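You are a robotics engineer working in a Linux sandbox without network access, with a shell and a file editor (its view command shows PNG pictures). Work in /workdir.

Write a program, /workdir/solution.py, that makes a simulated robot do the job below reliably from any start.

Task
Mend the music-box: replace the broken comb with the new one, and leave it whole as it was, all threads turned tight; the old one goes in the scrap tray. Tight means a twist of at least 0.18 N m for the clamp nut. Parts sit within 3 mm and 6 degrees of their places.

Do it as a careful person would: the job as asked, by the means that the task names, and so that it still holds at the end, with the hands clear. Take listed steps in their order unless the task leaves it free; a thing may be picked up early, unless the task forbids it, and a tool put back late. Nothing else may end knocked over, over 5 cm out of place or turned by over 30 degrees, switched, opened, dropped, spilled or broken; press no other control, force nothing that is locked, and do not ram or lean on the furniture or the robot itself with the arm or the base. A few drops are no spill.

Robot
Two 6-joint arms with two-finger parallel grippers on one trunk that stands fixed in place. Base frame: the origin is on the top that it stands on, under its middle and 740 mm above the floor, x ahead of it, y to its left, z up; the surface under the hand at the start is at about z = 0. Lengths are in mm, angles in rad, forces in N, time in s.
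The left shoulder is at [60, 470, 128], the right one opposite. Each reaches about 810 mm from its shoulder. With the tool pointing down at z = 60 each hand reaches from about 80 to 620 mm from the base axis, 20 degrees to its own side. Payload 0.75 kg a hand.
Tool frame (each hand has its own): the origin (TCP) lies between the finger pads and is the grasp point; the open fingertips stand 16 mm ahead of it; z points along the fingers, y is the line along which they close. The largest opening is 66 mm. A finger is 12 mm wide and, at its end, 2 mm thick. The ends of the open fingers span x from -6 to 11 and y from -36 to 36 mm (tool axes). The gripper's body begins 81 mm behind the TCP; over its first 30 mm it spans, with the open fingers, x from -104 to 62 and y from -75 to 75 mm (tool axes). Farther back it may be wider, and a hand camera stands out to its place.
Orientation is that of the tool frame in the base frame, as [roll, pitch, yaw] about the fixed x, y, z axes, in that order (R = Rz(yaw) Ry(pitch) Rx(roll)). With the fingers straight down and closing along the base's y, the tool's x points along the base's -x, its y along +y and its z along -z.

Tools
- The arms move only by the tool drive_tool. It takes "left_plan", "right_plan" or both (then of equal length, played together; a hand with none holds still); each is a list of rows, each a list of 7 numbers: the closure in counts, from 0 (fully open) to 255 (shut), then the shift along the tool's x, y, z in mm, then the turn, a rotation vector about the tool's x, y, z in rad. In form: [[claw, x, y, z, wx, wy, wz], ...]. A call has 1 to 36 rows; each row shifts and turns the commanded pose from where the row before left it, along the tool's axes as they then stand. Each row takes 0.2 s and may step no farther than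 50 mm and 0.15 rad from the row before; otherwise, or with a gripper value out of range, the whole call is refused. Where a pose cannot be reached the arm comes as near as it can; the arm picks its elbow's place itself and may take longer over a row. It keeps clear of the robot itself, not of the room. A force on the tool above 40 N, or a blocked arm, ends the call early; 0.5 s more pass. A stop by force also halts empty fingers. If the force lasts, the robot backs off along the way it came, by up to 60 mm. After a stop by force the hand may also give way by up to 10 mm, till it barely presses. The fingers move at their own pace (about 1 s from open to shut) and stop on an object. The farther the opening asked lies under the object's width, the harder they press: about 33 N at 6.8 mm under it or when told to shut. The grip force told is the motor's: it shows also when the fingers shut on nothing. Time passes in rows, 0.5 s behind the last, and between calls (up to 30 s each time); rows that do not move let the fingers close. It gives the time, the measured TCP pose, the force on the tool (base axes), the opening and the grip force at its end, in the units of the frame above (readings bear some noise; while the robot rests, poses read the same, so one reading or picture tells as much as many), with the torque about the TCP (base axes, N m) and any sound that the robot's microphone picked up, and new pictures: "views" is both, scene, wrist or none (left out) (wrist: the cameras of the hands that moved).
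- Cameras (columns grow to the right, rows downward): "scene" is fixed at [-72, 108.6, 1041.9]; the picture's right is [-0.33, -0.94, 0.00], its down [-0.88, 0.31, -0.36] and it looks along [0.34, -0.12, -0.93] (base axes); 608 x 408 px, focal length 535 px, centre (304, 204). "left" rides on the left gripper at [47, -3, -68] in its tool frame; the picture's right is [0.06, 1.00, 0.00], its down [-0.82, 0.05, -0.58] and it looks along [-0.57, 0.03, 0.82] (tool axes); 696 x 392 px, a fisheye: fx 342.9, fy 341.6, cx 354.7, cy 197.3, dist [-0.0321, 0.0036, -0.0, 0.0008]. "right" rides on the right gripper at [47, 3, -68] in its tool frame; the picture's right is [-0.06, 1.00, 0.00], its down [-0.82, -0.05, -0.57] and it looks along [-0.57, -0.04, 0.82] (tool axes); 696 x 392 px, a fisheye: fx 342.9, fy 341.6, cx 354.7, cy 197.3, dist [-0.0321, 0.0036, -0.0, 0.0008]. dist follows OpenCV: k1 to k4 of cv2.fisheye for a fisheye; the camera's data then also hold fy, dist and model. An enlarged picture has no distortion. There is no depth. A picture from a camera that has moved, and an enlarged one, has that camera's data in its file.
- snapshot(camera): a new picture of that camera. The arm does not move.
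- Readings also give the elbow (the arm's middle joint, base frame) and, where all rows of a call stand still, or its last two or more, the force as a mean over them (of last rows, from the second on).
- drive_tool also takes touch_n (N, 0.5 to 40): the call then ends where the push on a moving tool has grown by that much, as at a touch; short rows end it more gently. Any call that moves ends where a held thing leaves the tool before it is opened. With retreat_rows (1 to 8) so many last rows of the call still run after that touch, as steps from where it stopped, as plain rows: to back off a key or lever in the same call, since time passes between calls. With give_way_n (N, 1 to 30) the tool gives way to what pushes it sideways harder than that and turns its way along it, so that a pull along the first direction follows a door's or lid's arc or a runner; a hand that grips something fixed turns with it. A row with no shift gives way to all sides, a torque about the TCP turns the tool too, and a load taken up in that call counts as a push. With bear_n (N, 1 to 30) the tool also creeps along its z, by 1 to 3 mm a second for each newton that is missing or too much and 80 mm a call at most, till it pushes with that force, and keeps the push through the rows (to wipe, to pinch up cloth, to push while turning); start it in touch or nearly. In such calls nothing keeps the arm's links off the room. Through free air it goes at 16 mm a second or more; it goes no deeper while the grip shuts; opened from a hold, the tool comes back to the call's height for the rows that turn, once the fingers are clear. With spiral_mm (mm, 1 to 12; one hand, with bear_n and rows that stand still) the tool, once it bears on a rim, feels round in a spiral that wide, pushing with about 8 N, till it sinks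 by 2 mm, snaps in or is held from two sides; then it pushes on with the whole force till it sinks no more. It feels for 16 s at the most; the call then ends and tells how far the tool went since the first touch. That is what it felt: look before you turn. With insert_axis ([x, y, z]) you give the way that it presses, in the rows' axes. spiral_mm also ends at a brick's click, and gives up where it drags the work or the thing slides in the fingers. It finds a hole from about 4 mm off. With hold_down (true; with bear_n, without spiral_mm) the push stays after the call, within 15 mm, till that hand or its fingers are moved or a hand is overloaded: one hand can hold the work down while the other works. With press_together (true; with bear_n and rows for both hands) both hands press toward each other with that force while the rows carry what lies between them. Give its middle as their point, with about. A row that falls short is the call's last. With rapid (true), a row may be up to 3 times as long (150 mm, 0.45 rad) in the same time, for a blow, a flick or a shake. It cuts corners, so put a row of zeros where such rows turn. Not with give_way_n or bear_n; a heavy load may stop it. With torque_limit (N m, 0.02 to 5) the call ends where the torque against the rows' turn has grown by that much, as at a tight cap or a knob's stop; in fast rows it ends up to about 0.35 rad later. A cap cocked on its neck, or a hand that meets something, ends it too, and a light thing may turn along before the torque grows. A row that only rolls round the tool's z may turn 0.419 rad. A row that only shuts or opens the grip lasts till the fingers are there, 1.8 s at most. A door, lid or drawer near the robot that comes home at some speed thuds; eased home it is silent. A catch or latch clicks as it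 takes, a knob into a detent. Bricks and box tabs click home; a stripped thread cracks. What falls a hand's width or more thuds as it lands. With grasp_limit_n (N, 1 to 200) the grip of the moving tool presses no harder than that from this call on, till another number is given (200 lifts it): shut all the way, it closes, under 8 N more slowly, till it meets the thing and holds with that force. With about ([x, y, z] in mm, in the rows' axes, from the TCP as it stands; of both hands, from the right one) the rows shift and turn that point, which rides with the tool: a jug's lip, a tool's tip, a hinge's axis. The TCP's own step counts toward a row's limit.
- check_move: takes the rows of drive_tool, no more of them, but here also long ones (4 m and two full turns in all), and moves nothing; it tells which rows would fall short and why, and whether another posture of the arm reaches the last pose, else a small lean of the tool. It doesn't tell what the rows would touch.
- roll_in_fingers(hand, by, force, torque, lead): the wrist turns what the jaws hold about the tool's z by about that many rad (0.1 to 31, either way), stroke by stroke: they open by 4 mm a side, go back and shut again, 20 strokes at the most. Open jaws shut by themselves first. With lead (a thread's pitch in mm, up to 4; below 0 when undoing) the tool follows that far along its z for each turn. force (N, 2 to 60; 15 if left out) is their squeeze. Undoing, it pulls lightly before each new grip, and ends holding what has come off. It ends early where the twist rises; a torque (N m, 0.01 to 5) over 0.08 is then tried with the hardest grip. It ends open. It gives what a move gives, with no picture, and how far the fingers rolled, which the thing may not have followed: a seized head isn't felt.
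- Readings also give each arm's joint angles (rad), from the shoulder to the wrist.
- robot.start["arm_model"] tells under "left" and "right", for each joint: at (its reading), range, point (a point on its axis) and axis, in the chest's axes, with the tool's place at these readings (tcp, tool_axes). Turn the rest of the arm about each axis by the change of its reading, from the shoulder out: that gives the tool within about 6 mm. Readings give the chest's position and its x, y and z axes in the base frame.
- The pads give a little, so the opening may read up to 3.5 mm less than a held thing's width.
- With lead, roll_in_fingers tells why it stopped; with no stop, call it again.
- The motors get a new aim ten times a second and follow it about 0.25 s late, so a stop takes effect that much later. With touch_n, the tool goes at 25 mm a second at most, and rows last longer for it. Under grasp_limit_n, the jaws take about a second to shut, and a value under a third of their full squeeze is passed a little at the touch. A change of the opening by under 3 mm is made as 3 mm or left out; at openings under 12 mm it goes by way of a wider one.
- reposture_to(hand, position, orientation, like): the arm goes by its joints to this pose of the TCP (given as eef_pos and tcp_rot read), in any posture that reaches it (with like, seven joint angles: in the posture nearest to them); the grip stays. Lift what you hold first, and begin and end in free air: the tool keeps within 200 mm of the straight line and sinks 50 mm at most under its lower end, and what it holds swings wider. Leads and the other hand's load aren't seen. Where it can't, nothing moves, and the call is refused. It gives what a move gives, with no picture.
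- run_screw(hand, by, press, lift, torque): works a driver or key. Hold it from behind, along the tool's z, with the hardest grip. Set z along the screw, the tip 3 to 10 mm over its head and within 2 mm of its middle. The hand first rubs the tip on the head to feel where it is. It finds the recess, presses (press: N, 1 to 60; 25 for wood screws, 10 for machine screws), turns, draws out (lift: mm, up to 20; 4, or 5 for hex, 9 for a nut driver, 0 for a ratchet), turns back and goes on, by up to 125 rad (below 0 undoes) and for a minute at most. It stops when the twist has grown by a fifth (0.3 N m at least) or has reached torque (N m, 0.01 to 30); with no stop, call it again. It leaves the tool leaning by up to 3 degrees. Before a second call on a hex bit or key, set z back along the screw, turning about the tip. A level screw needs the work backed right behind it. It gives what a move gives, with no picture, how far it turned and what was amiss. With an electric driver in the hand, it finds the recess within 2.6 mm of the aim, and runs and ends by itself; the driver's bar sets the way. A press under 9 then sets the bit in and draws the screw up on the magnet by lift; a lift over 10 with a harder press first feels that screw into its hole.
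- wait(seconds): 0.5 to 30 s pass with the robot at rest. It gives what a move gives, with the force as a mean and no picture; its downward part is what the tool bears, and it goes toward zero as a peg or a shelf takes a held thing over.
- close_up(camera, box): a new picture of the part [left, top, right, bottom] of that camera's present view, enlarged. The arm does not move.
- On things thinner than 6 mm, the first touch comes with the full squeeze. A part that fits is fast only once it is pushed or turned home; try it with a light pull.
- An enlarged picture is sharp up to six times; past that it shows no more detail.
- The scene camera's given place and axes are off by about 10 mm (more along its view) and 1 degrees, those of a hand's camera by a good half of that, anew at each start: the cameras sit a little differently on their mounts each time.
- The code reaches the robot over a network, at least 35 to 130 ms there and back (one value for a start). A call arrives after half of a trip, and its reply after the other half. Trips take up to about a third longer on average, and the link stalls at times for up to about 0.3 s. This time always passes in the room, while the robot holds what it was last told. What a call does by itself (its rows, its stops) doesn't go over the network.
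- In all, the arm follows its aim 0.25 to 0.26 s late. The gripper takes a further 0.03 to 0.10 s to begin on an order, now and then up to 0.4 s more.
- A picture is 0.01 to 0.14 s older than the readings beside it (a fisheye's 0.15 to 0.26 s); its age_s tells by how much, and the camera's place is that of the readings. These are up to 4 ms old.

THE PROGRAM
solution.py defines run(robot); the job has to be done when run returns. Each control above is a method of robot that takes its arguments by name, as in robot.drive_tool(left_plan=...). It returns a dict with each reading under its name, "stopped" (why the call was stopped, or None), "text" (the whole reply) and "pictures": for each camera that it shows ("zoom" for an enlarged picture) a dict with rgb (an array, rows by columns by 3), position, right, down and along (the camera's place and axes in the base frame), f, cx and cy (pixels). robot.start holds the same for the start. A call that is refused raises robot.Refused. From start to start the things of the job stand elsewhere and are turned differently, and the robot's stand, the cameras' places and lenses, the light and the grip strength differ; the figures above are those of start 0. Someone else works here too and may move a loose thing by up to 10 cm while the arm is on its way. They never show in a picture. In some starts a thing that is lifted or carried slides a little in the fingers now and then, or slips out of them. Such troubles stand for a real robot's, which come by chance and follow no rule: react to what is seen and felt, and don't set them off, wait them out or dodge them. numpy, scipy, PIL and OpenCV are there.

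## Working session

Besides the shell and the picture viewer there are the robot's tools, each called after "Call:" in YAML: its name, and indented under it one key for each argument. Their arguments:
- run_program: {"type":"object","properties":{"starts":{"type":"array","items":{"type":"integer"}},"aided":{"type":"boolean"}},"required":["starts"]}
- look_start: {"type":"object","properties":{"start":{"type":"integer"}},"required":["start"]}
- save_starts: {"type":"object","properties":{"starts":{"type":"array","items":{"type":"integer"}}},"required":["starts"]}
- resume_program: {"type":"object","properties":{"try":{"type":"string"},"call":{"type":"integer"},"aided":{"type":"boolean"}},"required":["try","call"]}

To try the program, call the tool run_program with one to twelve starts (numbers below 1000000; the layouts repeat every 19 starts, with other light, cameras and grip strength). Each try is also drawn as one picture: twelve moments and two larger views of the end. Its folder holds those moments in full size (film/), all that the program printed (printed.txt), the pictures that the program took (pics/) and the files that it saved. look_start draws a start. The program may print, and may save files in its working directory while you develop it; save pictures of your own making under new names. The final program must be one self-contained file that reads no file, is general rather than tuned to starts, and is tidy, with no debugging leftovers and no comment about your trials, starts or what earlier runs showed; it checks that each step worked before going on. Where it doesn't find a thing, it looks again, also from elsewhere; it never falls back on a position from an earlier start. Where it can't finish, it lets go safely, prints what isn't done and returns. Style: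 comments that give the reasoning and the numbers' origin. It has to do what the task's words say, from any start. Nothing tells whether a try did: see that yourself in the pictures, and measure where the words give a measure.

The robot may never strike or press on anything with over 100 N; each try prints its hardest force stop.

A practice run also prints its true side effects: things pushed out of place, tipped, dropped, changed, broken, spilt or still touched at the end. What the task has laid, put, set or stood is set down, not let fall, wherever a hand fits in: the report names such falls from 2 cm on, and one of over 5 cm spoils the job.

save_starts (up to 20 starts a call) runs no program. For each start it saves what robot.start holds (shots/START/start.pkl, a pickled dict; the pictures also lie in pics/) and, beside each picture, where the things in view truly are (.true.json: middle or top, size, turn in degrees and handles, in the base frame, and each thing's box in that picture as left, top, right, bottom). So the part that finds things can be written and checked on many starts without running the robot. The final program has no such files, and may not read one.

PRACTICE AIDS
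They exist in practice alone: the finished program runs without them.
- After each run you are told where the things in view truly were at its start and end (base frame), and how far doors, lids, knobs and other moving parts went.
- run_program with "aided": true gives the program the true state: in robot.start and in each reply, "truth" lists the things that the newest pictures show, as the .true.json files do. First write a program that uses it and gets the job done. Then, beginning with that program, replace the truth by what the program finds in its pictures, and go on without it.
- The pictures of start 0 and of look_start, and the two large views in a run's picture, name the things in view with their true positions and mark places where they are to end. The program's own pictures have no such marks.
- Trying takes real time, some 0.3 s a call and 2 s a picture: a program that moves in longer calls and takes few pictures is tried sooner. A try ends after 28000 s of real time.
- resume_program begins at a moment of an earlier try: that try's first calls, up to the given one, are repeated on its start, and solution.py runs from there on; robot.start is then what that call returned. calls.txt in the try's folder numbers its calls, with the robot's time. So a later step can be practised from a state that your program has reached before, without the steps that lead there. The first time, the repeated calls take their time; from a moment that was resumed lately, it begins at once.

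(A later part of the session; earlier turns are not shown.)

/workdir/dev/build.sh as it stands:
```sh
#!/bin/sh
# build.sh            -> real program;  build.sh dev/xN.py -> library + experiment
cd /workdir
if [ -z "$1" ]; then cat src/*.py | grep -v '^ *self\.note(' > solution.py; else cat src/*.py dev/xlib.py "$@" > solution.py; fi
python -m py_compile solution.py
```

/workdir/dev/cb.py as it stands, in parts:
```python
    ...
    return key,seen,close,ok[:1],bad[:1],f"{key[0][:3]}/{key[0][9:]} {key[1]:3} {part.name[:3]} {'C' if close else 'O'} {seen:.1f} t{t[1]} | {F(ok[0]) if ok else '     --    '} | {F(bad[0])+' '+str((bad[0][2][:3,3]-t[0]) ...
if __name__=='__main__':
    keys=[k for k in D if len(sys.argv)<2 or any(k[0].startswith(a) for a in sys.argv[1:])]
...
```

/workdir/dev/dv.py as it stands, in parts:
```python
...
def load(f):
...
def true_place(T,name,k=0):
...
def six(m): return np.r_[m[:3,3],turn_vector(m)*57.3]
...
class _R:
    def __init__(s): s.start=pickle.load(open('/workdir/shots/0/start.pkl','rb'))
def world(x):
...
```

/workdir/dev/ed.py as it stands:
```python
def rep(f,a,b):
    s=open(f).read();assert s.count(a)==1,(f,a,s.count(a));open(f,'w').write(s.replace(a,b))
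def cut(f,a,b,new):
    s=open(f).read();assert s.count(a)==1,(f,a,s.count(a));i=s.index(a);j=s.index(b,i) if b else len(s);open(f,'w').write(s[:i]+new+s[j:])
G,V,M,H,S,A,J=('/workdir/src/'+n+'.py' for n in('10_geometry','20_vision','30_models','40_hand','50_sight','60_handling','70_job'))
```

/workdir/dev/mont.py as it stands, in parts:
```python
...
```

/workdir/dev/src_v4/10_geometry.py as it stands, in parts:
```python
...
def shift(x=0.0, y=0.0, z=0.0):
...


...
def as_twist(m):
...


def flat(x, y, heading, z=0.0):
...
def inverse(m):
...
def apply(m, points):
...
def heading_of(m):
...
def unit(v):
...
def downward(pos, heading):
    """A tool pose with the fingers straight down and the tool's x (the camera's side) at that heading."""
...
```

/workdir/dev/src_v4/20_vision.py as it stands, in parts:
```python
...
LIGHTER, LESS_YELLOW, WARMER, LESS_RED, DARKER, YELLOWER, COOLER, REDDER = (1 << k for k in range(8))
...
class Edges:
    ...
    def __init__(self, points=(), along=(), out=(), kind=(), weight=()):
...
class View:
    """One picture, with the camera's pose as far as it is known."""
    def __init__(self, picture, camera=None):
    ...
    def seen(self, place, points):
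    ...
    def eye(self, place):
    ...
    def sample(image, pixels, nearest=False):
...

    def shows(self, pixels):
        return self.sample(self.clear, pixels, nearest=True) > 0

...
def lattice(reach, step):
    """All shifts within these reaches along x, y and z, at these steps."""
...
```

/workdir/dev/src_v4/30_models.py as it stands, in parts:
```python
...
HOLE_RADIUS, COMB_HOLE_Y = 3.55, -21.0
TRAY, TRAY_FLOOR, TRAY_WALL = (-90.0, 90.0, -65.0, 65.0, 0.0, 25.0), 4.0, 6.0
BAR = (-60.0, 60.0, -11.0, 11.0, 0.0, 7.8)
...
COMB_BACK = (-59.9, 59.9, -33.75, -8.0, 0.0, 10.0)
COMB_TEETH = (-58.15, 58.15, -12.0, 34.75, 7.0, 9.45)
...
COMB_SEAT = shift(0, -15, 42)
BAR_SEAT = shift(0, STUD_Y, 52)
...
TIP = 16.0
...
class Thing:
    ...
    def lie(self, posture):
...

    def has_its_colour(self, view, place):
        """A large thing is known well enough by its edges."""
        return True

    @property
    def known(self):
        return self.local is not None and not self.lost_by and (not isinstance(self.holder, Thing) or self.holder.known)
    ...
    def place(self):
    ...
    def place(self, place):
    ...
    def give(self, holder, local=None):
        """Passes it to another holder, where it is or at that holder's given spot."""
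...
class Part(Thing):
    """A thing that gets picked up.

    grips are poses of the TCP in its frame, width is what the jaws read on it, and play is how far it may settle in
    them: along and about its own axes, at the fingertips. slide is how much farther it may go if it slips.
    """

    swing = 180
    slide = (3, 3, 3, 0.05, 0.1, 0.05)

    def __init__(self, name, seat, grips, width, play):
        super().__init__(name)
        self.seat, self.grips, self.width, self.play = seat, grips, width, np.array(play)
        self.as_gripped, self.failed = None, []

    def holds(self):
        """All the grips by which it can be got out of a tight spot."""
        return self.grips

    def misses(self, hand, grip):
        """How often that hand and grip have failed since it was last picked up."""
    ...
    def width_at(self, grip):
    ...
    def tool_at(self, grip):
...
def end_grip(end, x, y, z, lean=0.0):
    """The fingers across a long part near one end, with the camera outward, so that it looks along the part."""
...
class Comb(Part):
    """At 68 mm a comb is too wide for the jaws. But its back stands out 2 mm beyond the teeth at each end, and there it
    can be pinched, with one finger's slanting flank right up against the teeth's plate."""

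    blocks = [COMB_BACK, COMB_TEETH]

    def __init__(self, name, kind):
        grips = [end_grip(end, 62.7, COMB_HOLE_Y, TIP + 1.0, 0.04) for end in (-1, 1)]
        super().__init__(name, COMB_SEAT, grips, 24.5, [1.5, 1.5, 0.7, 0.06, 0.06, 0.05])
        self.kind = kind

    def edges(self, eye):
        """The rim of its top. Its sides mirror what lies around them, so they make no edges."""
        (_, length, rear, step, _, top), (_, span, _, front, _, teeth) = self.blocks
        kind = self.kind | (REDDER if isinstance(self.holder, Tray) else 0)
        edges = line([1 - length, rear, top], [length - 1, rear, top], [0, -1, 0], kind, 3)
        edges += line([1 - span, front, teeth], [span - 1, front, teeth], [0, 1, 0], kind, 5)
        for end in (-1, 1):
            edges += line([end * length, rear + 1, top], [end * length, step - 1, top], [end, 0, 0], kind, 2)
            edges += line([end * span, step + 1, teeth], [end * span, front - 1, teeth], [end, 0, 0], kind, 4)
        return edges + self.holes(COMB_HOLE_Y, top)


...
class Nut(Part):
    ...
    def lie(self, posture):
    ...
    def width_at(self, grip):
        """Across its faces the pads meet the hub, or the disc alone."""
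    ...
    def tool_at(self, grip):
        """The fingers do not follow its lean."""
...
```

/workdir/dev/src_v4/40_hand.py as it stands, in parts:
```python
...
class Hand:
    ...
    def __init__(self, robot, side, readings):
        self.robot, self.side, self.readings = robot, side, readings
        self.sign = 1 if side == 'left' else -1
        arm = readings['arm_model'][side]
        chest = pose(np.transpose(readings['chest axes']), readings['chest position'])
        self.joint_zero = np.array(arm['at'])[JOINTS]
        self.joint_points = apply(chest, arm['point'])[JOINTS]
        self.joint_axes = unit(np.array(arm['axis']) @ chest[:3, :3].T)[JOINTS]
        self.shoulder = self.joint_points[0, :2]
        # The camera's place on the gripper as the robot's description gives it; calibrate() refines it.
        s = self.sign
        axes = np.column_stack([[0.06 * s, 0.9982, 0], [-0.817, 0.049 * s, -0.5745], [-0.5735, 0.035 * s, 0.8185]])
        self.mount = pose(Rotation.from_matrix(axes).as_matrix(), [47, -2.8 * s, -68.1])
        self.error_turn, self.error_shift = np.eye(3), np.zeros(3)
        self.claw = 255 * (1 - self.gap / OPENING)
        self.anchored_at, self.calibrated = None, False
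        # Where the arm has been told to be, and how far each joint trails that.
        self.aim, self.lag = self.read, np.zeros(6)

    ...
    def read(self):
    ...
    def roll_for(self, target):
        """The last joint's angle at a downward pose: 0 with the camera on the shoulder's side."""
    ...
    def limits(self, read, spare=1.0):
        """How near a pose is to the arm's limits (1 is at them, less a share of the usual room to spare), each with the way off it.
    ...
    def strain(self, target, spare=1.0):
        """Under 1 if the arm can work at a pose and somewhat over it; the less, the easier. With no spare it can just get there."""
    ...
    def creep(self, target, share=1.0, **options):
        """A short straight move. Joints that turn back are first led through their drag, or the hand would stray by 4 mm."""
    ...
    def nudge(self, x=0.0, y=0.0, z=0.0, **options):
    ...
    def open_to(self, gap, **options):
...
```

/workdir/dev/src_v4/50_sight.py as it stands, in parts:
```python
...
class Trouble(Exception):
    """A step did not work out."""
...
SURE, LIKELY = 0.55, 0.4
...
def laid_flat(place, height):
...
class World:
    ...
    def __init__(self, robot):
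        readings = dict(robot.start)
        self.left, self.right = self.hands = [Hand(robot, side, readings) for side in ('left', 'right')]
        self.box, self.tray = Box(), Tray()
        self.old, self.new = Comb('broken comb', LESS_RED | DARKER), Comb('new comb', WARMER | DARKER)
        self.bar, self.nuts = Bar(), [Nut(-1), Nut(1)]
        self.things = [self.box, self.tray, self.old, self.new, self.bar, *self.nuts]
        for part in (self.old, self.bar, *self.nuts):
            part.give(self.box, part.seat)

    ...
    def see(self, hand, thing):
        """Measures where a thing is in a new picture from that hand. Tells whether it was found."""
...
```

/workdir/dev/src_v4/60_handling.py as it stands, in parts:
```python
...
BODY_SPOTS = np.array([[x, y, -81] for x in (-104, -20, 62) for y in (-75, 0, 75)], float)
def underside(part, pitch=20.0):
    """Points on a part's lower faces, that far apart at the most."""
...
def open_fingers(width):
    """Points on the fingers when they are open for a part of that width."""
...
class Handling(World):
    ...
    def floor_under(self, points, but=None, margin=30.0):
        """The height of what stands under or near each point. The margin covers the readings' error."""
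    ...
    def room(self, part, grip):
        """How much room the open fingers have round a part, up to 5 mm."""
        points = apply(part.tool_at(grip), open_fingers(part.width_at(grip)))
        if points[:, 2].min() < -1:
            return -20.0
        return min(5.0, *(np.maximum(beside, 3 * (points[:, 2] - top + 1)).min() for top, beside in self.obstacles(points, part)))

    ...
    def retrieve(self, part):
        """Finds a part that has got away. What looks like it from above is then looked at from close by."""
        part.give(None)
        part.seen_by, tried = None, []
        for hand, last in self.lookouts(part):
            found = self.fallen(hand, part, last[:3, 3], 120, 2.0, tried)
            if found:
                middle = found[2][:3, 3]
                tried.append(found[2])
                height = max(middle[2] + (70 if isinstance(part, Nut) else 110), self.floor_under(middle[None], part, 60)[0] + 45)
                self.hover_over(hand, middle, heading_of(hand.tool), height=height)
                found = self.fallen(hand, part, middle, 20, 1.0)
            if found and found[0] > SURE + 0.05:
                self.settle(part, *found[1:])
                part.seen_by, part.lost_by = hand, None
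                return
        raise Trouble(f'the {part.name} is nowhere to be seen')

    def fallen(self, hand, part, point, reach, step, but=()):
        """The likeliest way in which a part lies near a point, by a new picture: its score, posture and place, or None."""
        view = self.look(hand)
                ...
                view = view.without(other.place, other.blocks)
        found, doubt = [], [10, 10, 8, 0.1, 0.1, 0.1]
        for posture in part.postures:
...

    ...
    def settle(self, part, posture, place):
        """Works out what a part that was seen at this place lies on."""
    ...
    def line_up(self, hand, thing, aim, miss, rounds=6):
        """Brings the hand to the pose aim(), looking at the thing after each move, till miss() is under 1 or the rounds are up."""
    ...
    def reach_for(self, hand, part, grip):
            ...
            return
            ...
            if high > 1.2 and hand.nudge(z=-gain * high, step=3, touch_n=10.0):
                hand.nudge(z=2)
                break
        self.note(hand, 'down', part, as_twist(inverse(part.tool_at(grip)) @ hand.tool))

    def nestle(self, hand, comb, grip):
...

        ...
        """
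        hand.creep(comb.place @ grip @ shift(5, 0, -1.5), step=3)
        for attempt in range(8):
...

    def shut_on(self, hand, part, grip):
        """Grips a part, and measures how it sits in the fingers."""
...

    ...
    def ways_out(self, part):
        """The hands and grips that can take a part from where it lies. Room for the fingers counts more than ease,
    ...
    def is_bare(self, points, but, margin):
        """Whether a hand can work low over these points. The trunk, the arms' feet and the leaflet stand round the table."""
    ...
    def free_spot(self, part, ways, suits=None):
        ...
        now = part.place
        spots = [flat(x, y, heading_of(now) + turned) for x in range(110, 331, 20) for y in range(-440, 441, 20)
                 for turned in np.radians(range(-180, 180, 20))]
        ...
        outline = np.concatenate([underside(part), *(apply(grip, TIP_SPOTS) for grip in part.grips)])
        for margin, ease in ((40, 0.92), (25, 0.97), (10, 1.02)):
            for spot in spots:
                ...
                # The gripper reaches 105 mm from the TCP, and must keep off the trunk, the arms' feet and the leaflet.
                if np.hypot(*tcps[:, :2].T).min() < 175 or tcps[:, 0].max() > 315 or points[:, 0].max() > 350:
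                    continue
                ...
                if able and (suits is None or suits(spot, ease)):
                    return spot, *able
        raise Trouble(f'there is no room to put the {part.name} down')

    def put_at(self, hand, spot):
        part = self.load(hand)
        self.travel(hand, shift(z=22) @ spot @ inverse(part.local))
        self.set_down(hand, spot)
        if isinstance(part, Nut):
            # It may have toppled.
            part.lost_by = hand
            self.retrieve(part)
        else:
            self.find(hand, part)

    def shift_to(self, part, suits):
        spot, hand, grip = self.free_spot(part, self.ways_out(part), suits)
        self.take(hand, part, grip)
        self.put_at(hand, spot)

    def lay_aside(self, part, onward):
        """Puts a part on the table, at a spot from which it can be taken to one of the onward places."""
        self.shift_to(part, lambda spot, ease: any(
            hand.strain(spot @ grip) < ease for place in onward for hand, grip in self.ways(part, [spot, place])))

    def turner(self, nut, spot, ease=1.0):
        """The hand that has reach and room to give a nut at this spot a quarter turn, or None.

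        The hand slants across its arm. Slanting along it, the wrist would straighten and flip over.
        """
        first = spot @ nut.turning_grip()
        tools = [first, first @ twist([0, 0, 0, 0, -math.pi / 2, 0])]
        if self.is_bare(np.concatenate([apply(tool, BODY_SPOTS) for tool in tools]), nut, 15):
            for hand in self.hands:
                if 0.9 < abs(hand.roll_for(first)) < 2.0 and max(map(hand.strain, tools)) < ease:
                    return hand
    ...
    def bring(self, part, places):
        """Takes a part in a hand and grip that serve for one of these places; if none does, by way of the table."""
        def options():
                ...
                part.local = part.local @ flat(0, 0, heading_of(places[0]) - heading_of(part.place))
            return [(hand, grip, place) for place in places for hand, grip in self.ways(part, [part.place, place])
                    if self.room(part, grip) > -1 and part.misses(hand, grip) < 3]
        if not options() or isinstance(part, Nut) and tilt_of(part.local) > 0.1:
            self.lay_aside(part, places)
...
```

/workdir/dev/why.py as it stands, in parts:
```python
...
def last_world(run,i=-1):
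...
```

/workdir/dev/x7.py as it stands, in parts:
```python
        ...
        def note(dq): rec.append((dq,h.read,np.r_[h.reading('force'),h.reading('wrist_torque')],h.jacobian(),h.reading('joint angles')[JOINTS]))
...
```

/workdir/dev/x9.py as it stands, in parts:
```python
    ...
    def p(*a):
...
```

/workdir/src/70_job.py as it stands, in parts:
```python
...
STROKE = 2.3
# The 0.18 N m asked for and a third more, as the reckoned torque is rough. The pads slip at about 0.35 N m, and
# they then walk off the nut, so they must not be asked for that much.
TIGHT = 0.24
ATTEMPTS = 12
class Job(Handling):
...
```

```bash
cd /workdir && python - <<'E'
exec(open('dev/ed.py').read())
rep(V,'''    def shows(self, pixels):''','''    def shade(self, place, points):
        """What most of these points of a thing look like.

        On the layers' scale, steel has a warmth of 1.1 at the most and the other things 2.2 or more. Of that warmth,
        yellow makes up nothing on the tray, 0.3 to 0.4 on rust and over 0.6 on brass.
        """
        pixels = self.seen(place, points)
        shown = self.shows(pixels)
        if not shown.any():
            return None
        _, blue, warmth, _ = np.median(self.sample(self.layers, pixels)[shown], 0)
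        return 'steel' if warmth < 1.5 else 'red' if -blue < 0.2 * warmth else 'rust' if -blue < 0.52 * warmth else 'brass'

    def shows(self, pixels):''')
rep(M,'''    def __init__(self, name, kind):
        grips = [end_grip(end, 62.7, COMB_HOLE_Y, TIP + 1.0, 0.04) for end in (-1, 1)]
        super().__init__(name, COMB_SEAT, grips, 24.5, [1.5, 1.5, 0.7, 0.06, 0.06, 0.05])
        self.kind = kind
''','''    def __init__(self, name, shade, kind):
        grips = [end_grip(end, 62.7, COMB_HOLE_Y, TIP + 1.0, 0.04) for end in (-1, 1)]
        super().__init__(name, COMB_SEAT, grips, 24.5, [1.5, 1.5, 0.7, 0.06, 0.06, 0.05])
        self.shade, self.kind = shade, kind

    def has_its_colour(self, view, place):
        return view.shade(place, lattice((54, 8, 0), (6, 4, 1)) + [0, COMB_HOLE_Y, COMB_BACK[5]]) == self.shade
''')
rep(M,"(REDDER if isinstance(self.holder, Tray) else 0)","(REDDER if self.lost_by or isinstance(self.holder, Tray) else 0)")
rep(M,'''    def holds(self):
        return self.grips if self.on_studs else''','''    def has_its_colour(self, view, place):
        """In the glare of the lamp it is as white as steel."""
        return view.shade(place, lattice((54, 8, 0), (6, 4, 1)) + [0, 0, BAR[5]]) in ('brass', 'steel')

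    def holds(self):
        return self.grips if self.on_studs else''')
rep(S,"Comb('broken comb', LESS_RED | DARKER), Comb('new comb', WARMER | DARKER)","Comb('broken comb', 'rust', LESS_RED | DARKER), Comb('new comb', 'steel', WARMER | DARKER)")
rep(A,"found, doubt = [], [10, 10, 8, 0.1, 0.1, 0.1]","found, doubt = [], [10, 10, 8] + [0.2 if isinstance(part, Comb) else 0.1] * 3")
E
timeout 570 python dev/cb.py
```

```text
039/29  37 bro O 1.0 t0 |      --     | 0.71 t 3 dz+3 [-7.  9. -2.]
045/11 120 new O 1.0 t19 |      --     | 0.84 t16 dz+9 [ 12. -17.   4.]
045/11 121 new C 1.0 t19 | 0.37 t22 dz-24 | 0.81 t17 dz+8 [  9. -12.   3.]
045/11 133 new O 1.0 t19 |      --     | 0.84 t16 dz+11 [ 15. -27.   7.]
045/11 134 new C 1.0 t19 |      --     | 0.82 t16 dz+11 [ 15. -22.   6.]
045/15 424 cla O 0.7 t180 |      --     | 0.65 t 9 dz+17 [  2. -10.  12.]
045/15 425 cla C 1.0 t180 |      --     | 0.57 t13 dz+9 [ 4. -6.  4.]
045/15 426 cla O 0.3 t180 | 0.49 t 5 dz+9 | 0.59 t 3 dz+62 [211. -79.  57.]
045/15 427 cla C 0.7 t180 |      --     | 
045/15 428 cla O 0.7 t180 |      --     | 0.66 t14 dz+12 [ 3. -9.  7.]
045/2  44 bro O 1.0 t12 | 0.60 t 9 dz+2 | 0.48 t12 dz+3 [ 1. -7. -2.]
045/3  27 cla O 1.0 t0 | 0.89 t 5 dz-1 | 0.87 t 9 dz+2 [ 0.  1. -3.]
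045/3 126 cla O 1.0 t0 | 0.89 t 3 dz-0 | 0.85 t11 dz+6 [ 0. -1.  1.]
045/8  39 cla O 1.0 t0 | 0.89 t 3 dz-3 | 0.87 t 8 dz+2 [ 1.  0. -3.]
045/8  40 cla C 1.0 t0 | 0.86 t 8 dz+0 | 0.85 t 9 dz+1 [ 0. -0. -4.]
045/8  46 cla O 1.0 t0 | 0.90 t 0 dz-0 | 0.86 t11 dz+4 [ 1.  1. -1.]
045/8  57 bro O 1.0 t23 |      --     | 0.52 t 3 dz+35 [ 2. 15. 30.]
045/8  58 bro C 1.0 t23 |      --     | 0.54 t13 dz+10 [0. 2. 5.]
045/8  59 bro O 1.0 t23 | 0.52 t18 dz+21 | 0.45 t24 dz+7 [-41.  -6.   2.]
045/8  60 bro O 0.7 t23 | 0.57 t20 dz+13 | 0.40 t 6 dz-5 [ -1.  -4. -10.]
045/8  61 bro O 0.4 t23 | 0.63 t16 dz+10 | 0.59 t12 dz+4 [ 1.  0. -1.]
over 42 best right 36 right [0.52 0.72 0.77] wrong [0.53 0.65 0.87]
close 27 best right 22 right [0.37 0.74 0.85] wrong [0.59 0.63 0.85]
49 s
```

```bash
cd /workdir && cat > /tmp/a.py <<'E'
exec(open('dev/why.py').read().split("if __name__")[0])
w,x=last_world('045_start0');p=w.old
w.settle(p,*x['fallen'][1][0][1:]);p.lost_by=None
print('box',six(w.box.place),'comb',six(p.place),'tray',six(w.tray.place),'bar',six(w.bar.place))
for h in w.hands:
    for g in p.holds():
        t=p.tool_at(g);print('  ',h.side,g[0,3],t[:3,3],f'strain {h.strain(t):.2f} {h.strain(t,0):.2f} room {w.room(p,g):.1f} roll {h.roll_for(t):.2f}',np.round([l[0] for l in h.limits(t)],2))
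E
python /tmp/a.py; sed -n 1,60p dev/plan.py
```

```text
box [204.95 -16.81   0.    -0.    -0.   -65.08] comb [283.45  95.94   0.     0.     0.   -60.55] tray [284.91 305.7    0.     0.    -0.    75.94] bar [ 139.45 -119.83    0.      0.      0.    -70.06]
   left -62.7 [234.33 140.21  17.  ] strain 0.68 0.66 room -10.9 roll 0.03 [ 0.66  0.47  0.37  0.38 -0.44]
   left 62.7 [295.99  31.02  17.  ] strain 1.11 1.03 room -1.1 roll -3.12 [ 0.85  0.53  0.29  0.36 -1.09]
   right -62.7 [234.33 140.21  17.  ] strain 1.09 1.06 room -10.9 roll -2.35 [ 1.08  0.81  0.3   0.38 -1.96]
   right 62.7 [295.99  31.02  17.  ] strain 0.97 0.94 room -1.1 roll 0.95 [ 0.96  0.67  0.34  0.36 -1.53]
exec(open('dev/dv.py').read())
import time
Job.note=lambda *a:None
class R:
    def __init__(s,k): s.start=pickle.load(open(f'/workdir/shots/{k}/start.pkl','rb'))
for k in range(19):
    r=R(k);w=Job(r);T={}
    for f in glob.glob(f'shots/{k}/pics/*.true.json'):
        d=json.load(open(f));d=d if isinstance(d,list) else d.get('things',d)
        for t in d: T.setdefault(t['name'],[t])
    if not all(n in T for n in('musical box','scrap tray','new comb')): print(k,'missing',list(T));continue
    w.box.place=true_place(T,'musical box');w.tray.place=true_place(T,'scrap tray');w.new.place=true_place(T,'new comb')
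    o=[];t0=time.time()
    def S(h,g,*P): return f"{h.side[0]}{max(h.strain(p@g) for p in P):.2f}"
    SU=lambda part,onward:lambda spot,ease:any(h.strain(spot@g)<ease for p in onward for h,g in w.ways(part,[spot,p]))
    try:
        for n in w.nuts: h,g=w.way_to_nut(n);o.append(S(h,g,n.place,w.box.place@n.rest));n.local=n.rest
        spot,h,g=w.free_spot(w.bar,w.ways_out(w.bar),SU(w.bar,[w.box.place@BAR_SEAT]));o.append(f"bar {S(h,g,w.bar.place,spot)} d{np.linalg.norm((spot-w.bar.place)[:2,3]):.0f}");w.bar.give(None,spot)
        for part,places in((w.old,[w.tray.place@flat(0,0,t,4) for t in(0,math.pi)]),(w.new,[w.box.place@COMB_SEAT])):
            op=lambda:[(*way,p) for p in places for way in w.ways(part,[part.place,p]) if w.room(part,way[1])>-1]
            if not op():
                spot,h,g=w.free_spot(part,w.ways_out(part),SU(part,places));o.append(f"RELAY {S(h,g,part.place,spot)} {spot[:2,3]} {wrap(heading_of(spot)-heading_of(part.place))*57:.0f}");part.give(None,spot)
            h,g,p=min(op(),key=lambda o:max(o[0].strain(o[2]@o[1]),o[0].strain(part.place@o[1])));o.append(part.name[:3]+' '+S(h,g,part.place,p));part.give(None,p)
        w.old.give(w.tray,flat(0,0,0,4));w.new.give(w.box,COMB_SEAT);w.bar.give(w.box,BAR_SEAT)
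        for n in w.nuts:
            o.append(f'room{w.room(n,n.grips[0]):.0f}');n.lie(2);spot,h,g=w.free_spot(n,w.ways_out(n),lambda s,e:w.turner(n,s,e-.05));t=w.turner(n,spot);o.append(f'flip {h.side[0]}{t.side[0]} {spot[:2,3]} {t.roll_for(spot@n.turning_grip()):.1f}')
    except Trouble as e: o.append(str(e))
    print(k,' | '.join(o),f'{time.time()-t0:.1f}s')
```

```bash
cd /workdir
python - <<'E'
exec(open('dev/ed.py').read())
rep(J,'''# The 0.18 N m asked for and a third more, as the reckoned torque is rough. The pads slip at about 0.35 N m, and
# they then walk off the nut, so they must not be asked for that much.
TIGHT = 0.24''','''# The 0.18 N m asked for and a little more. The stop leaves out the wrist's friction and comes late, which adds 0.1 N m.
# The pads slip at 0.3 to 0.4 N m, and they then walk off the nut, so they must not be asked for more.
TIGHT = 0.21''')
rep(M,'''    swing = 180
    slide = (3, 3, 3, 0.05, 0.1, 0.05)
''','''    swing = 180
    slide = (3, 3, 3, 0.05, 0.1, 0.05)
    # The score that a close look has to reach after a fall.
    convincing = 0.6
''')
rep(M,'''    blocks = [COMB_BACK, COMB_TEETH]

''','''    blocks = [COMB_BACK, COMB_TEETH]
    # Its colour bears a fit out, and its teeth may be hidden under the cylinder.
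    convincing = 0.5

''')
rep(A,"if found and found[0] > SURE + 0.05:","if found and found[0] > part.convincing:")
# room: table height by the part itself, and the gripper's body
rep(A,'''        points = apply(part.tool_at(grip), open_fingers(part.width_at(grip)))
        if points[:, 2].min() < -1:
            return -20.0
''','''        points = apply(part.tool_at(grip), np.concatenate([open_fingers(part.width_at(grip)), BODY_SPOTS]))
        # A part that seems to end just over the table in truth stands on it.
        lowest = apply(part.place, underside(part))[:, 2].min()
        if points[:, 2].min() < (lowest if lowest < 10 else 0) - 1:
            return -20.0
''')
rep(A,'''                hand.nudge(z=2)
                break
        self.note(hand, 'down\'''','''                hand.nudge(z=2)
                break
        for _ in range(2 * (isinstance(part, Nut) and not part.posture and not part.on_studs)):
            # The pads end 3 mm behind the TCP. A nut that is held near there tips in them, and then misses its thread.
            if not -1.8 < (inverse(part.tool_at(grip)) @ hand.tool)[0, 3] < 0.9:
                hand.creep(part.tool_at(grip) @ shift(-0.3), 0.7, step=2)
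        self.note(hand, 'down\'''')
cut(A,'''        hand.creep(comb.place @ grip @ shift(5, 0, -1.5), step=3)''','''    def shut_on''','''        stopped = hand.creep(comb.place @ grip @ shift(5, 0, -1.5), step=3)
        for attempt in range(8):
            if stopped:
                raise Trouble(f'the fingers have met something beside the {comb.name}')
            if not self.see(hand, comb):
                raise Trouble(f'the {comb.name} does not show between the fingers')
            off = as_twist(inverse(comb.place @ grip) @ hand.tool)
            self.note(hand, 'nestle', comb, off)
            if attempt and off[0] < 0.7 and abs(off[1]) < 2.2 and (-1.3 if off[0] > -0.4 else -0.7) < off[2] < 1.1 or attempt == 7:
                return
            # Small corrections would overshoot, if the joints were led through the whole of their drag.
            stopped = hand.creep(comb.place @ grip @ shift(-0.5 if off[0] < 0 else -1.2, off[1] / 2, 0.2), 0.7 if attempt else 1.0, step=2)

''')
rep(A,'''        for margin, ease in ((40, 0.92), (25, 0.97), (10, 1.02)):''','''        for margin, ease, ahead in ((40, 0.92, 315), (25, 0.97, 315), (10, 1.02, 340)):''')
rep(A,"tcps[:, 0].max() > 315 or points[:, 0].max() > 350:","tcps[:, 0].max() > ahead or points[:, 0].max() > ahead + 35:")
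rep(A,'''                    return spot, *able
        raise Trouble(f'there is no room to put the {part.name} down')
''','''                    return spot, *able
        raise Trouble(f'there is no room to put the {part.name} down')

    def drag_way(self, part):
        """The shortest way along which a part can be slid till it lies flat and free: the hand, its first pose and the shift. Or None."""
        points, (_, _, rear, front, _, top) = apply(part.place, underside(part, 8)), part.blocks[0]
        lowest = np.maximum(points[:, 2] + 4, self.floor_under(points, part, 1))
        tools = [downward(apply(part.place, [0, (rear + front) / 2, top]) + [0, 0, TIP], heading_of(part.place) + k * math.pi / 2) for k in range(4)]
        for far, angle in itertools.product(range(20, 141, 10), np.radians(range(0, 360, 15))):
            way = np.array([far * math.cos(angle), far * math.sin(angle), 0])
            there = points * [1, 1, 0] + way
            scrapped = part is self.old and np.all(self.floor_under(there, part, 4) == TRAY_FLOOR)
            if not (scrapped or there[:, 0].max() < 375 and self.is_bare(there, part, 22)):
                continue
            if all(np.all(self.floor_under(points + way * k / far, part, 1) <= lowest) for k in range(5, far, 5)):
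                strain, hand, tool = min(((max(hand.strain(tool, 0), hand.strain(shift(*way) @ tool)), hand, tool)
                                          for hand in self.hands for tool in tools), key=lambda option: option[0])
                if strain < 1:
                    return hand, tool, way
        return None

    def drag(self, part, hand, tool, way):
        """Slides a part along under the shut fingertips."""
        middle = inverse(part.place) @ tool
        hand.open_to(40)
        self.line_up(hand, part, lambda: downward((part.place @ middle)[:3, 3] + [0, 0, 15], heading_of(tool)),
                     lambda off: np.abs(off / [3, 3, 5, 0.05, 0.05, 0.3]).max())
        hand.open_to(0)
        hand.nudge(z=-20, step=2, touch_n=6.0)
        # The pads grip it harder than the table does. A few millimetres go into the joints' give.
        hand.nudge(*(way + 8 * unit(way)), step=2.5, bear_n=5)
        hand.nudge(z=30, step=6)
        part.lost_by, part.failed = hand, []
''')
rep(A,'''        """Puts a part on the table, at a spot from which it can be taken to one of the onward places."""
''','''        """Puts a part on the table, at a spot from which it can be taken to one of the onward places."""
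        if not (isinstance(part, Nut) or part.on_studs):
            ways = self.ways_out(part)
            stuck = not ways or self.room(part, ways[0][1]) < -1 or len(part.failed) > 2
            if stuck and (way := self.drag_way(part)):
                self.drag(part, *way)
                raise Trouble(f'the {part.name} could not be gripped as it lay, and has been dragged clear')
''')
E
cat > dev/mc.py <<'E'
# planner check for parts that lie flat or lean at random places near their ways
exec(open('dev/dv.py').read())
import time
from multiprocessing import Pool
cv2.setNumThreads(1)
Job.note=lambda *a:None
class R:
    def __init__(s,k): s.start=pickle.load(open(f'/workdir/shots/{k}/start.pkl','rb'))
class Sim(Job):
    def take(s,h,p,g): s.acts.append('T'+h.side[0]+('!' if s.room(p,g)<-1.5 else ''));s.cur=p
    def put_at(s,h,spot): s.cur.give(None,spot);s.acts.append('P')
    def drag(s,p,h,t,way): p.give(None,laid_flat(shift(*way)@p.place,0));s.acts.append('D%d'%np.linalg.norm(way))
def one(a):
    k,seed=a;rng=np.random.default_rng(k*100+seed);w=Sim(R(k));T={};w.acts=[]
    for f in glob.glob(f'shots/{k}/pics/*.true.json'):
        d=json.load(open(f));d=d if isinstance(d,list) else d.get('things',d)
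        for t in d: T.setdefault(t['name'],[t])
    w.box.place=true_place(T,'musical box');w.tray.place=true_place(T,'scrap tray');w.new.place=true_place(T,'new comb')
    for n in w.nuts: n.local=n.rest
    w.lay_aside(w.bar,[w.box.place@BAR_SEAT]);w.acts=[]
    seat=w.box.place@COMB_SEAT;kind=seed%4
    if kind==0: p=w.old;a,b=seat,w.tray.place;places=[w.tray.place@flat(0,0,t,4) for t in(0,math.pi)]
    else: w.old.give(w.tray,flat(0,0,0,4))
    if kind==1: p=w.new;a,b=w.new.place,seat;places=[seat]
    if kind>1: w.new.give(w.box,COMB_SEAT)
    if kind==2: p=w.bar;a,b=w.bar.place,w.box.place@BAR_SEAT;places=[b]
    if kind==3: p=w.nuts[seed//4%2];a,b=w.box.place@p.rest,w.box.place@p.seat;places=[b];p.lie(int(rng.integers(1,3)))
    for _ in range(9999):
        u=rng.random();xy=(1-u)*a[:2,3]+u*b[:2,3]+rng.normal(0,60 if kind==3 else 35,2);pl=flat(*xy,heading_of(a)+rng.normal(0,.7))
        if not w.floor_under(apply(pl,underside(p,5)),p,1).any() and np.hypot(*apply(pl,underside(p,5))[:,:2].T).min()>50: break
    p.give(None,pl);res='FAIL'
    for _ in range(4):
        try:
            if kind==3:
                if not (p.posture==2 and any(w.turner(p,pl@flat(0,0,t)) for t in np.radians(range(0,360,20))) or w.turner(p,pl)):
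                    w.shift_to(p,lambda spot,ease:w.turner(p,spot,ease-.05))
                p.lie(0)
            w.bring(p,places);res='ok';break
        except Trouble as e:
            if 'dragged' not in str(e): w.acts.append(str(e));break
    return f"{res} L{k} {p.name} {xy.round()} box{apply(inverse(w.box.place),pl[:3,3])[:2].round()} {' '.join(w.acts)}"
if __name__=='__main__':
    t0=time.time();n=int(sys.argv[1]);res=Pool(2).map(one,[(k,s) for k in range(19) for s in range(n) if len(sys.argv)<3 or s%4==int(sys.argv[2])],1)
    for r in res:
        if 'FAIL' in r or '!' in r or ' D' in r: print(r)
    print(len(res),sum('FAIL' in r for r in res),round(time.time()-t0),'s')
E
timeout 575 python dev/mc.py 8
```

```text
FAIL L2 left nut [226. 270.] box[-173.   24.] there is no room to put the left nut down
ok L2 broken comb [196. 314.] box[-218.   -5.] Tl! P Tl
FAIL L7 left nut [194. 147.] box[-99. -98.] there is no room to put the left nut down
FAIL L13 broken comb [328. 146.] box[-198.  -38.] there is no room to put the broken comb down
152 3 98 s
```

```bash
cd /workdir && sed -i 's/    p.give(None,pl);res=/    global W;W=w,p,pl,places\n    p.give(None,pl);res=/' dev/mc.py && cat > /tmp/a.py <<'E'
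exec(open('dev/mc.py').read().split("if __name__")[0])
for k in (13,):
  for s in (0,4):
    r=one((k,s));print(r)
    if 'FAIL' in r:
        w,p,pl,places=W;print('box',six(w.box.place),'tray',six(w.tray.place),'part',six(pl),'bar',six(w.bar.place),'new',six(w.new.place))
        for h in w.hands:
            for g in p.holds():
                t=p.tool_at(g);print('  ',h.side,g[0,3],t[:3,3],f'strain {h.strain(t):.2f} {h.strain(t,0):.2f} room {w.room(p,g):.1f} roll {h.roll_for(t):.2f}',[round(h.strain(q@g),2) for q in places])
        print([(h.side,g[0,3]) for h,g in w.ways_out(p)],w.drag_way(p))
for k in (2,7):
    r=one((k,3));w,p,pl,places=W;print(k,'box',six(w.box.place),'tray',six(w.tray.place));p.lie(2)
    for y in range(440,-441,-40):
        print(f'{y:5}',' '.join((lambda t:t.side[0] if t else '.')(next((w.turner(p,s,1.0) for a in range(0,360,20) for s in [flat(x,y,math.radians(a))] if not w.floor_under(apply(s,underside(p)),p,20).any() and w.turner(p,s,1.0)),None)) for x in range(-50,391,20)))
E
python /tmp/a.py
```

```text
ok L13 broken comb [341. 152.] box[-212.  -33.] Tl
FAIL L13 broken comb [328. 146.] box[-198.  -38.] there is no room to put the broken comb down
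box [ 230.    -31.      0.     -0.     -0.   -130.01] tray [ 263.    297.      0.     -0.     -0.   -121.01] part [328.36 145.51   0.     0.     0.   -45.62] bar [ 150.    140.      0.     -0.     -0.   -130.01] new [ 440.   -271.      0.     -0.     -0.   -174.01]
   left -62.7 [269.5  175.63  17.  ] strain 0.66 0.64 room -2.9 roll 0.16 [np.float64(0.78), 0.69]
   left 62.7 [357.21  86.01  17.  ] strain 1.08 1.00 room -3.0 roll -3.03 [np.float64(0.73), np.float64(0.67)]
   right -62.7 [269.5  175.63  17.  ] strain 1.17 1.13 room -2.9 roll -2.05 [1.47, 1.27]
   right 62.7 [357.21  86.01  17.  ] strain 1.10 1.06 room -3.0 roll 1.27 [1.29, 1.45]
[('left', np.float64(-62.7))] None
2 box [208.    96.     0.     0.     0.   -88.01] tray [311.   406.     0.     0.     0.   -73.01]
  440 . . . . . . . . . . . . . . . . . . . . . . .
  400 . . . . . . . . . . . . . . . . . . . . . . .
  360 . . . . . . . . . . . . . . . . . . . . . . .
  320 . . . . . . . . . . . . . . . . . . . . . . .
  280 l l . . . . . . . . . . . . . . . . . . . . .
  240 l l l l . . . . . . . . . . . . . . . . . . .
  200 l l l l . . . . . . . . . . . . . . . . . . .
  160 . . . . . . . . . . . . . . . . . . . . . . .
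  120 . . . . . . . . . . . . . . . . . . . . . . .
   80 . . . . . . . . . . . . . . . . . . . . . . .
   40 . . . . . . . . . . . . . . . . . . . . . . .
    0 . . . . . . . . . . . . . . . . . . . . . . .
  -40 . . . . . . . . . . . . . . . . . . . . . . .
  -80 . . . . . . . . . . . . . . . . . . . . . . .
 -120 . . . . . . . . . . . . r . . . . . . . . . .
 -160 . . . . . . . . . . . . r . r . . . . . . . .
 -200 r r r r r r r . . . . . r r . r . r r . . . .
 -240 r r r r r r r r . . . r r r . r . r r . . . .
 -280 r r . . . . . . . . r r r r r r r r r r . . .
 -320 . . . . . . . . . . . . . r r r r r r r . . .
 -360 . . . . . . . . . . . . . . . r r r r r . . .
 -400 . . . . . . . . . . . . . . . . r r r r . . .
 -440 . . . . . . . . . . . . . . . . r r r r . . .
7 box [ 241.     16.      0.     -0.     -0.   -115.01] tray [280.   338.     0.    -0.    -0.   -96.01]
  440 . . . . . . . . . . . . . . . . . . . . . . .
  400 . . . . . . . . . . . . . . . . . . . . . . .
  360 . . . . . . . . . . . . . . . . . . . . . . .
  320 . . . . . . . . . . . . . . . . . . . . . . .
  280 l l . . . . . . . . . . . . . . . . . . . . .
  240 l l l l l l . l . . . . . . . . . . . . . . .
  200 l l l l l l . . . . . . . . . . . . . . . . .
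  160 . . . . . . . . . . . . . . . . . . . . . . .
  120 . . . . . . . . . . . . . . . . . . . . . . .
   80 . . . . . . . . . . . . . . . . . . . . . . .
   40 . . . . . . . . . . . . . . . . . . . . . . .
    0 . . . . . . . . . . . . . . . . . . . . . . .
  -40 . . . . . . . . . . . . . . . . . . . . . . .
  -80 . . . . . . . . . . . . . . . . . . . . . . .
 -120 . . . . . . . . . . . . . . . . . . . . . . .
 -160 . . . . . . . . . . r . . . . . . . . . . . .
 -200 r r r r r r r . r r r r r r r . . . . . . . .
 -240 r r r r r r r r r r r r r r r r . . . . . . .
 -280 r r . . . . . . . . r r r r r r r r . . . . .
 -320 . . . . . . . . . . . . . r r r r r r r . . .
 -360 . . . . . . . . . . . . . . . r r r r r . . .
 -400 . . . . . . . . . . . . . . . . r r r r . . .
 -440 . . . . . . . . . . . . . . . . r r r r . . .
```

```bash
cd /workdir && python - <<'E'
exec(open('dev/ed.py').read())
cut(A,'''    def drag_way(self, part):''','''    def put_at''','''    def drag_way(self, part):
        """The shortest way along which a part can be slid till it lies flat with room for the fingers.

        Gives the hand, its pose on the part and the shift, or None.
        """
        points, (_, _, rear, front, _, top) = apply(part.place, underside(part, 8)), part.blocks[0]
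        passable = np.maximum(points[:, 2] + 4, self.floor_under(points, part, 1))
        lying = laid_flat(part.place, 0)
        foot, fingers = apply(lying, underside(part, 8)), [apply(lying @ grip, open_fingers(part.width)) for grip in part.grips]
        tools = [downward(apply(part.place, [0, (rear + front) / 2, top]) + [0, 0, TIP], heading_of(lying) + k * math.pi / 2) for k in range(4)]
        for far, angle in itertools.product(range(15, 141, 10), np.radians(range(0, 360, 15))):
            way = np.array([far * math.cos(angle), far * math.sin(angle), 0])
            free = (foot + way)[:, 0].max() < 375 and self.is_bare(np.concatenate([foot, *fingers]) + way, part, 9)
            if not (free or part is self.old and np.all(self.floor_under(foot + way, part, 4) == TRAY_FLOOR)):
                continue
            if all(np.all(self.floor_under(points + way * k / far, part, 1) <= passable) for k in range(5, far, 5)):
                strain, hand, tool = min(((max(hand.strain(tool, 0), hand.strain(shift(*way) @ tool)), hand, tool)
                                          for hand in self.hands for tool in tools), key=lambda option: option[0])
                if strain < 1:
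                    return hand, tool, way
        return None

    def drag_if_stuck(self, part):
        """Slides a comb or the bar clear under the shut fingertips, if no grip has room or the grips keep failing."""
        ways = self.ways_out(part)
        stuck = not ways or self.room(part, ways[0][1]) < -1 or len(part.failed) > 2
        if isinstance(part, Nut) or part.on_studs or not stuck or not (plan := self.drag_way(part)):
            return
        hand, tool, way = plan
        middle = inverse(part.place) @ tool
        hand.open_to(40)
        self.line_up(hand, part, lambda: downward((part.place @ middle)[:3, 3] + [0, 0, 15], heading_of(tool)),
                     lambda off: np.abs(off / [3, 3, 5, 0.05, 0.05, 0.3]).max())
        hand.open_to(0)
        hand.nudge(z=-20, step=2, touch_n=6.0)
        # The pads grip it harder than the table does. A few millimetres are lost in the joints' give.
        hand.nudge(*(way + 6 * unit(way)), step=2.5, bear_n=5)
        hand.nudge(z=30, step=6)
        part.lost_by, part.failed = hand, []
        raise Trouble(f'the {part.name} could not be gripped as it lay, so it has been dragged away from there')

''')
cut(A,'''        if not (isinstance(part, Nut) or part.on_studs):
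            ways = self.ways_out(part)''','''        self.shift_to(part, lambda spot, ease: any(''','''        self.drag_if_stuck(part)
''')
rep(A,'''            return [(hand, grip, place) for place in places for hand, grip in self.ways(part, [part.place, place])
                    if self.room(part, grip) > -1 and part.misses(hand, grip) < 3]
        if not options()''','''            least = min(-1, max(self.room(part, grip) for grip in part.holds()) - 1)
            return [(hand, grip, place) for place in places for hand, grip in self.ways(part, [part.place, place])
                    if self.room(part, grip) > least and part.misses(hand, grip) < 3]
        self.drag_if_stuck(part)
        if not options()''')
rep(A,"for x in range(110, 331, 20) for y","for x in range(50, 331, 20) for y")
rep('dev/mc.py','''    def drag(s,p,h,t,way): p.give(None,laid_flat(shift(*way)@p.place,0));s.acts.append('D%d'%np.linalg.norm(way))''','''    def drag_way(s,p):
        r=Job.drag_way(s,p)
        if r: way=r[2];p.give(None,laid_flat(shift(*way)@p.place,0));s.acts.append('D%d'%np.linalg.norm(way));raise Trouble('dragged')''')
rep('dev/mc.py',".T).min()>50: break",".T).min()>50 and (seed//4%2 or w.floor_under(apply(pl,underside(p,5)),p,8).any()): break")
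E
timeout 575 python dev/mc.py 16
```

```text
FAIL L2 left nut [108. 239.] box[-146.  -94.] there is no room to put the left nut down
ok L2 broken comb [196. 314.] box[-218.   -5.] Tl! P Tl
FAIL L2 broken comb [181. 369.] box[-273.  -17.] there is no room to put the broken comb down
FAIL L2 left nut [108. 126.] box[-34. -99.] there is no room to put the left nut down
ok L2 broken comb [211. 316.] box[-220.   11.] Tl! P Tl
FAIL L3 right nut [ 126. -362.] box[ 166. -153.] there is no room to put the right nut down
ok L5 broken comb [221. 168.] box[-195.    4.] Tl!
ok L7 broken comb [148. 321.] box[-237. -214.] D55 Tl
ok L9 clamp bar [141. -38.] box[-97. -98.] D55 Tr
ok L9 broken comb [304. 116.] box[-111.  127.] Tl!
ok L11 broken comb [317. 159.] box[-88. 117.] Tl!
FAIL L11 right nut [521. -27.] box[187. 136.] there is no room to put the right nut down
ok L13 broken comb [328. 146.] box[-198.  -38.] Tl!
ok L15 broken comb [295. 145.] box[-217.  -96.] Tl!
ok L17 clamp bar [153. -48.] box[ 36. -95.] D85 Tr
304 5 187 s
```

```bash
cd /workdir && python - <<'E'
exec(open('dev/ed.py').read())
rep(A,"for x in range(50, 331, 20) for y","for x in range(10, 331, 20) for y")
import pickle
s=pickle.load(open('shots/0/start.pkl','rb'));print(s['arm_model']['left']['range'])
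E
cat > dev/x25.py <<'E'

_settle=Job.settle
def _s(w,part,posture,place):
    """test of the drag: a comb or bar that has fallen counts as stuck once"""
    _settle(w,part,posture,place)
    if not isinstance(part,Nut) and not getattr(part,'dragged',0) and part.holder is not None and not part.on_studs:
        part.dragged=1;part.failed=[(None,np.eye(4))]*3
Job.settle=_s
SEED=1
E
sh dev/build.sh dev/x23.py dev/x24.py dev/x25.py; timeout 500 python dev/mc.py 16 3
```

```text
[[-3.05433, 3.05433], [-1.81514, 1.22173], [0.0, 0.0], [0.03491, 3.10669], [-3.05433, 3.05433], [-1.8326, 2.19911], [-3.05433, 3.05433]]
FAIL L3 right nut [ 126. -362.] box[ 166. -153.] there is no room to put the right nut down
FAIL L11 right nut [521. -27.] box[187. 136.] there is no room to put the right nut down
76 2 95 s
```

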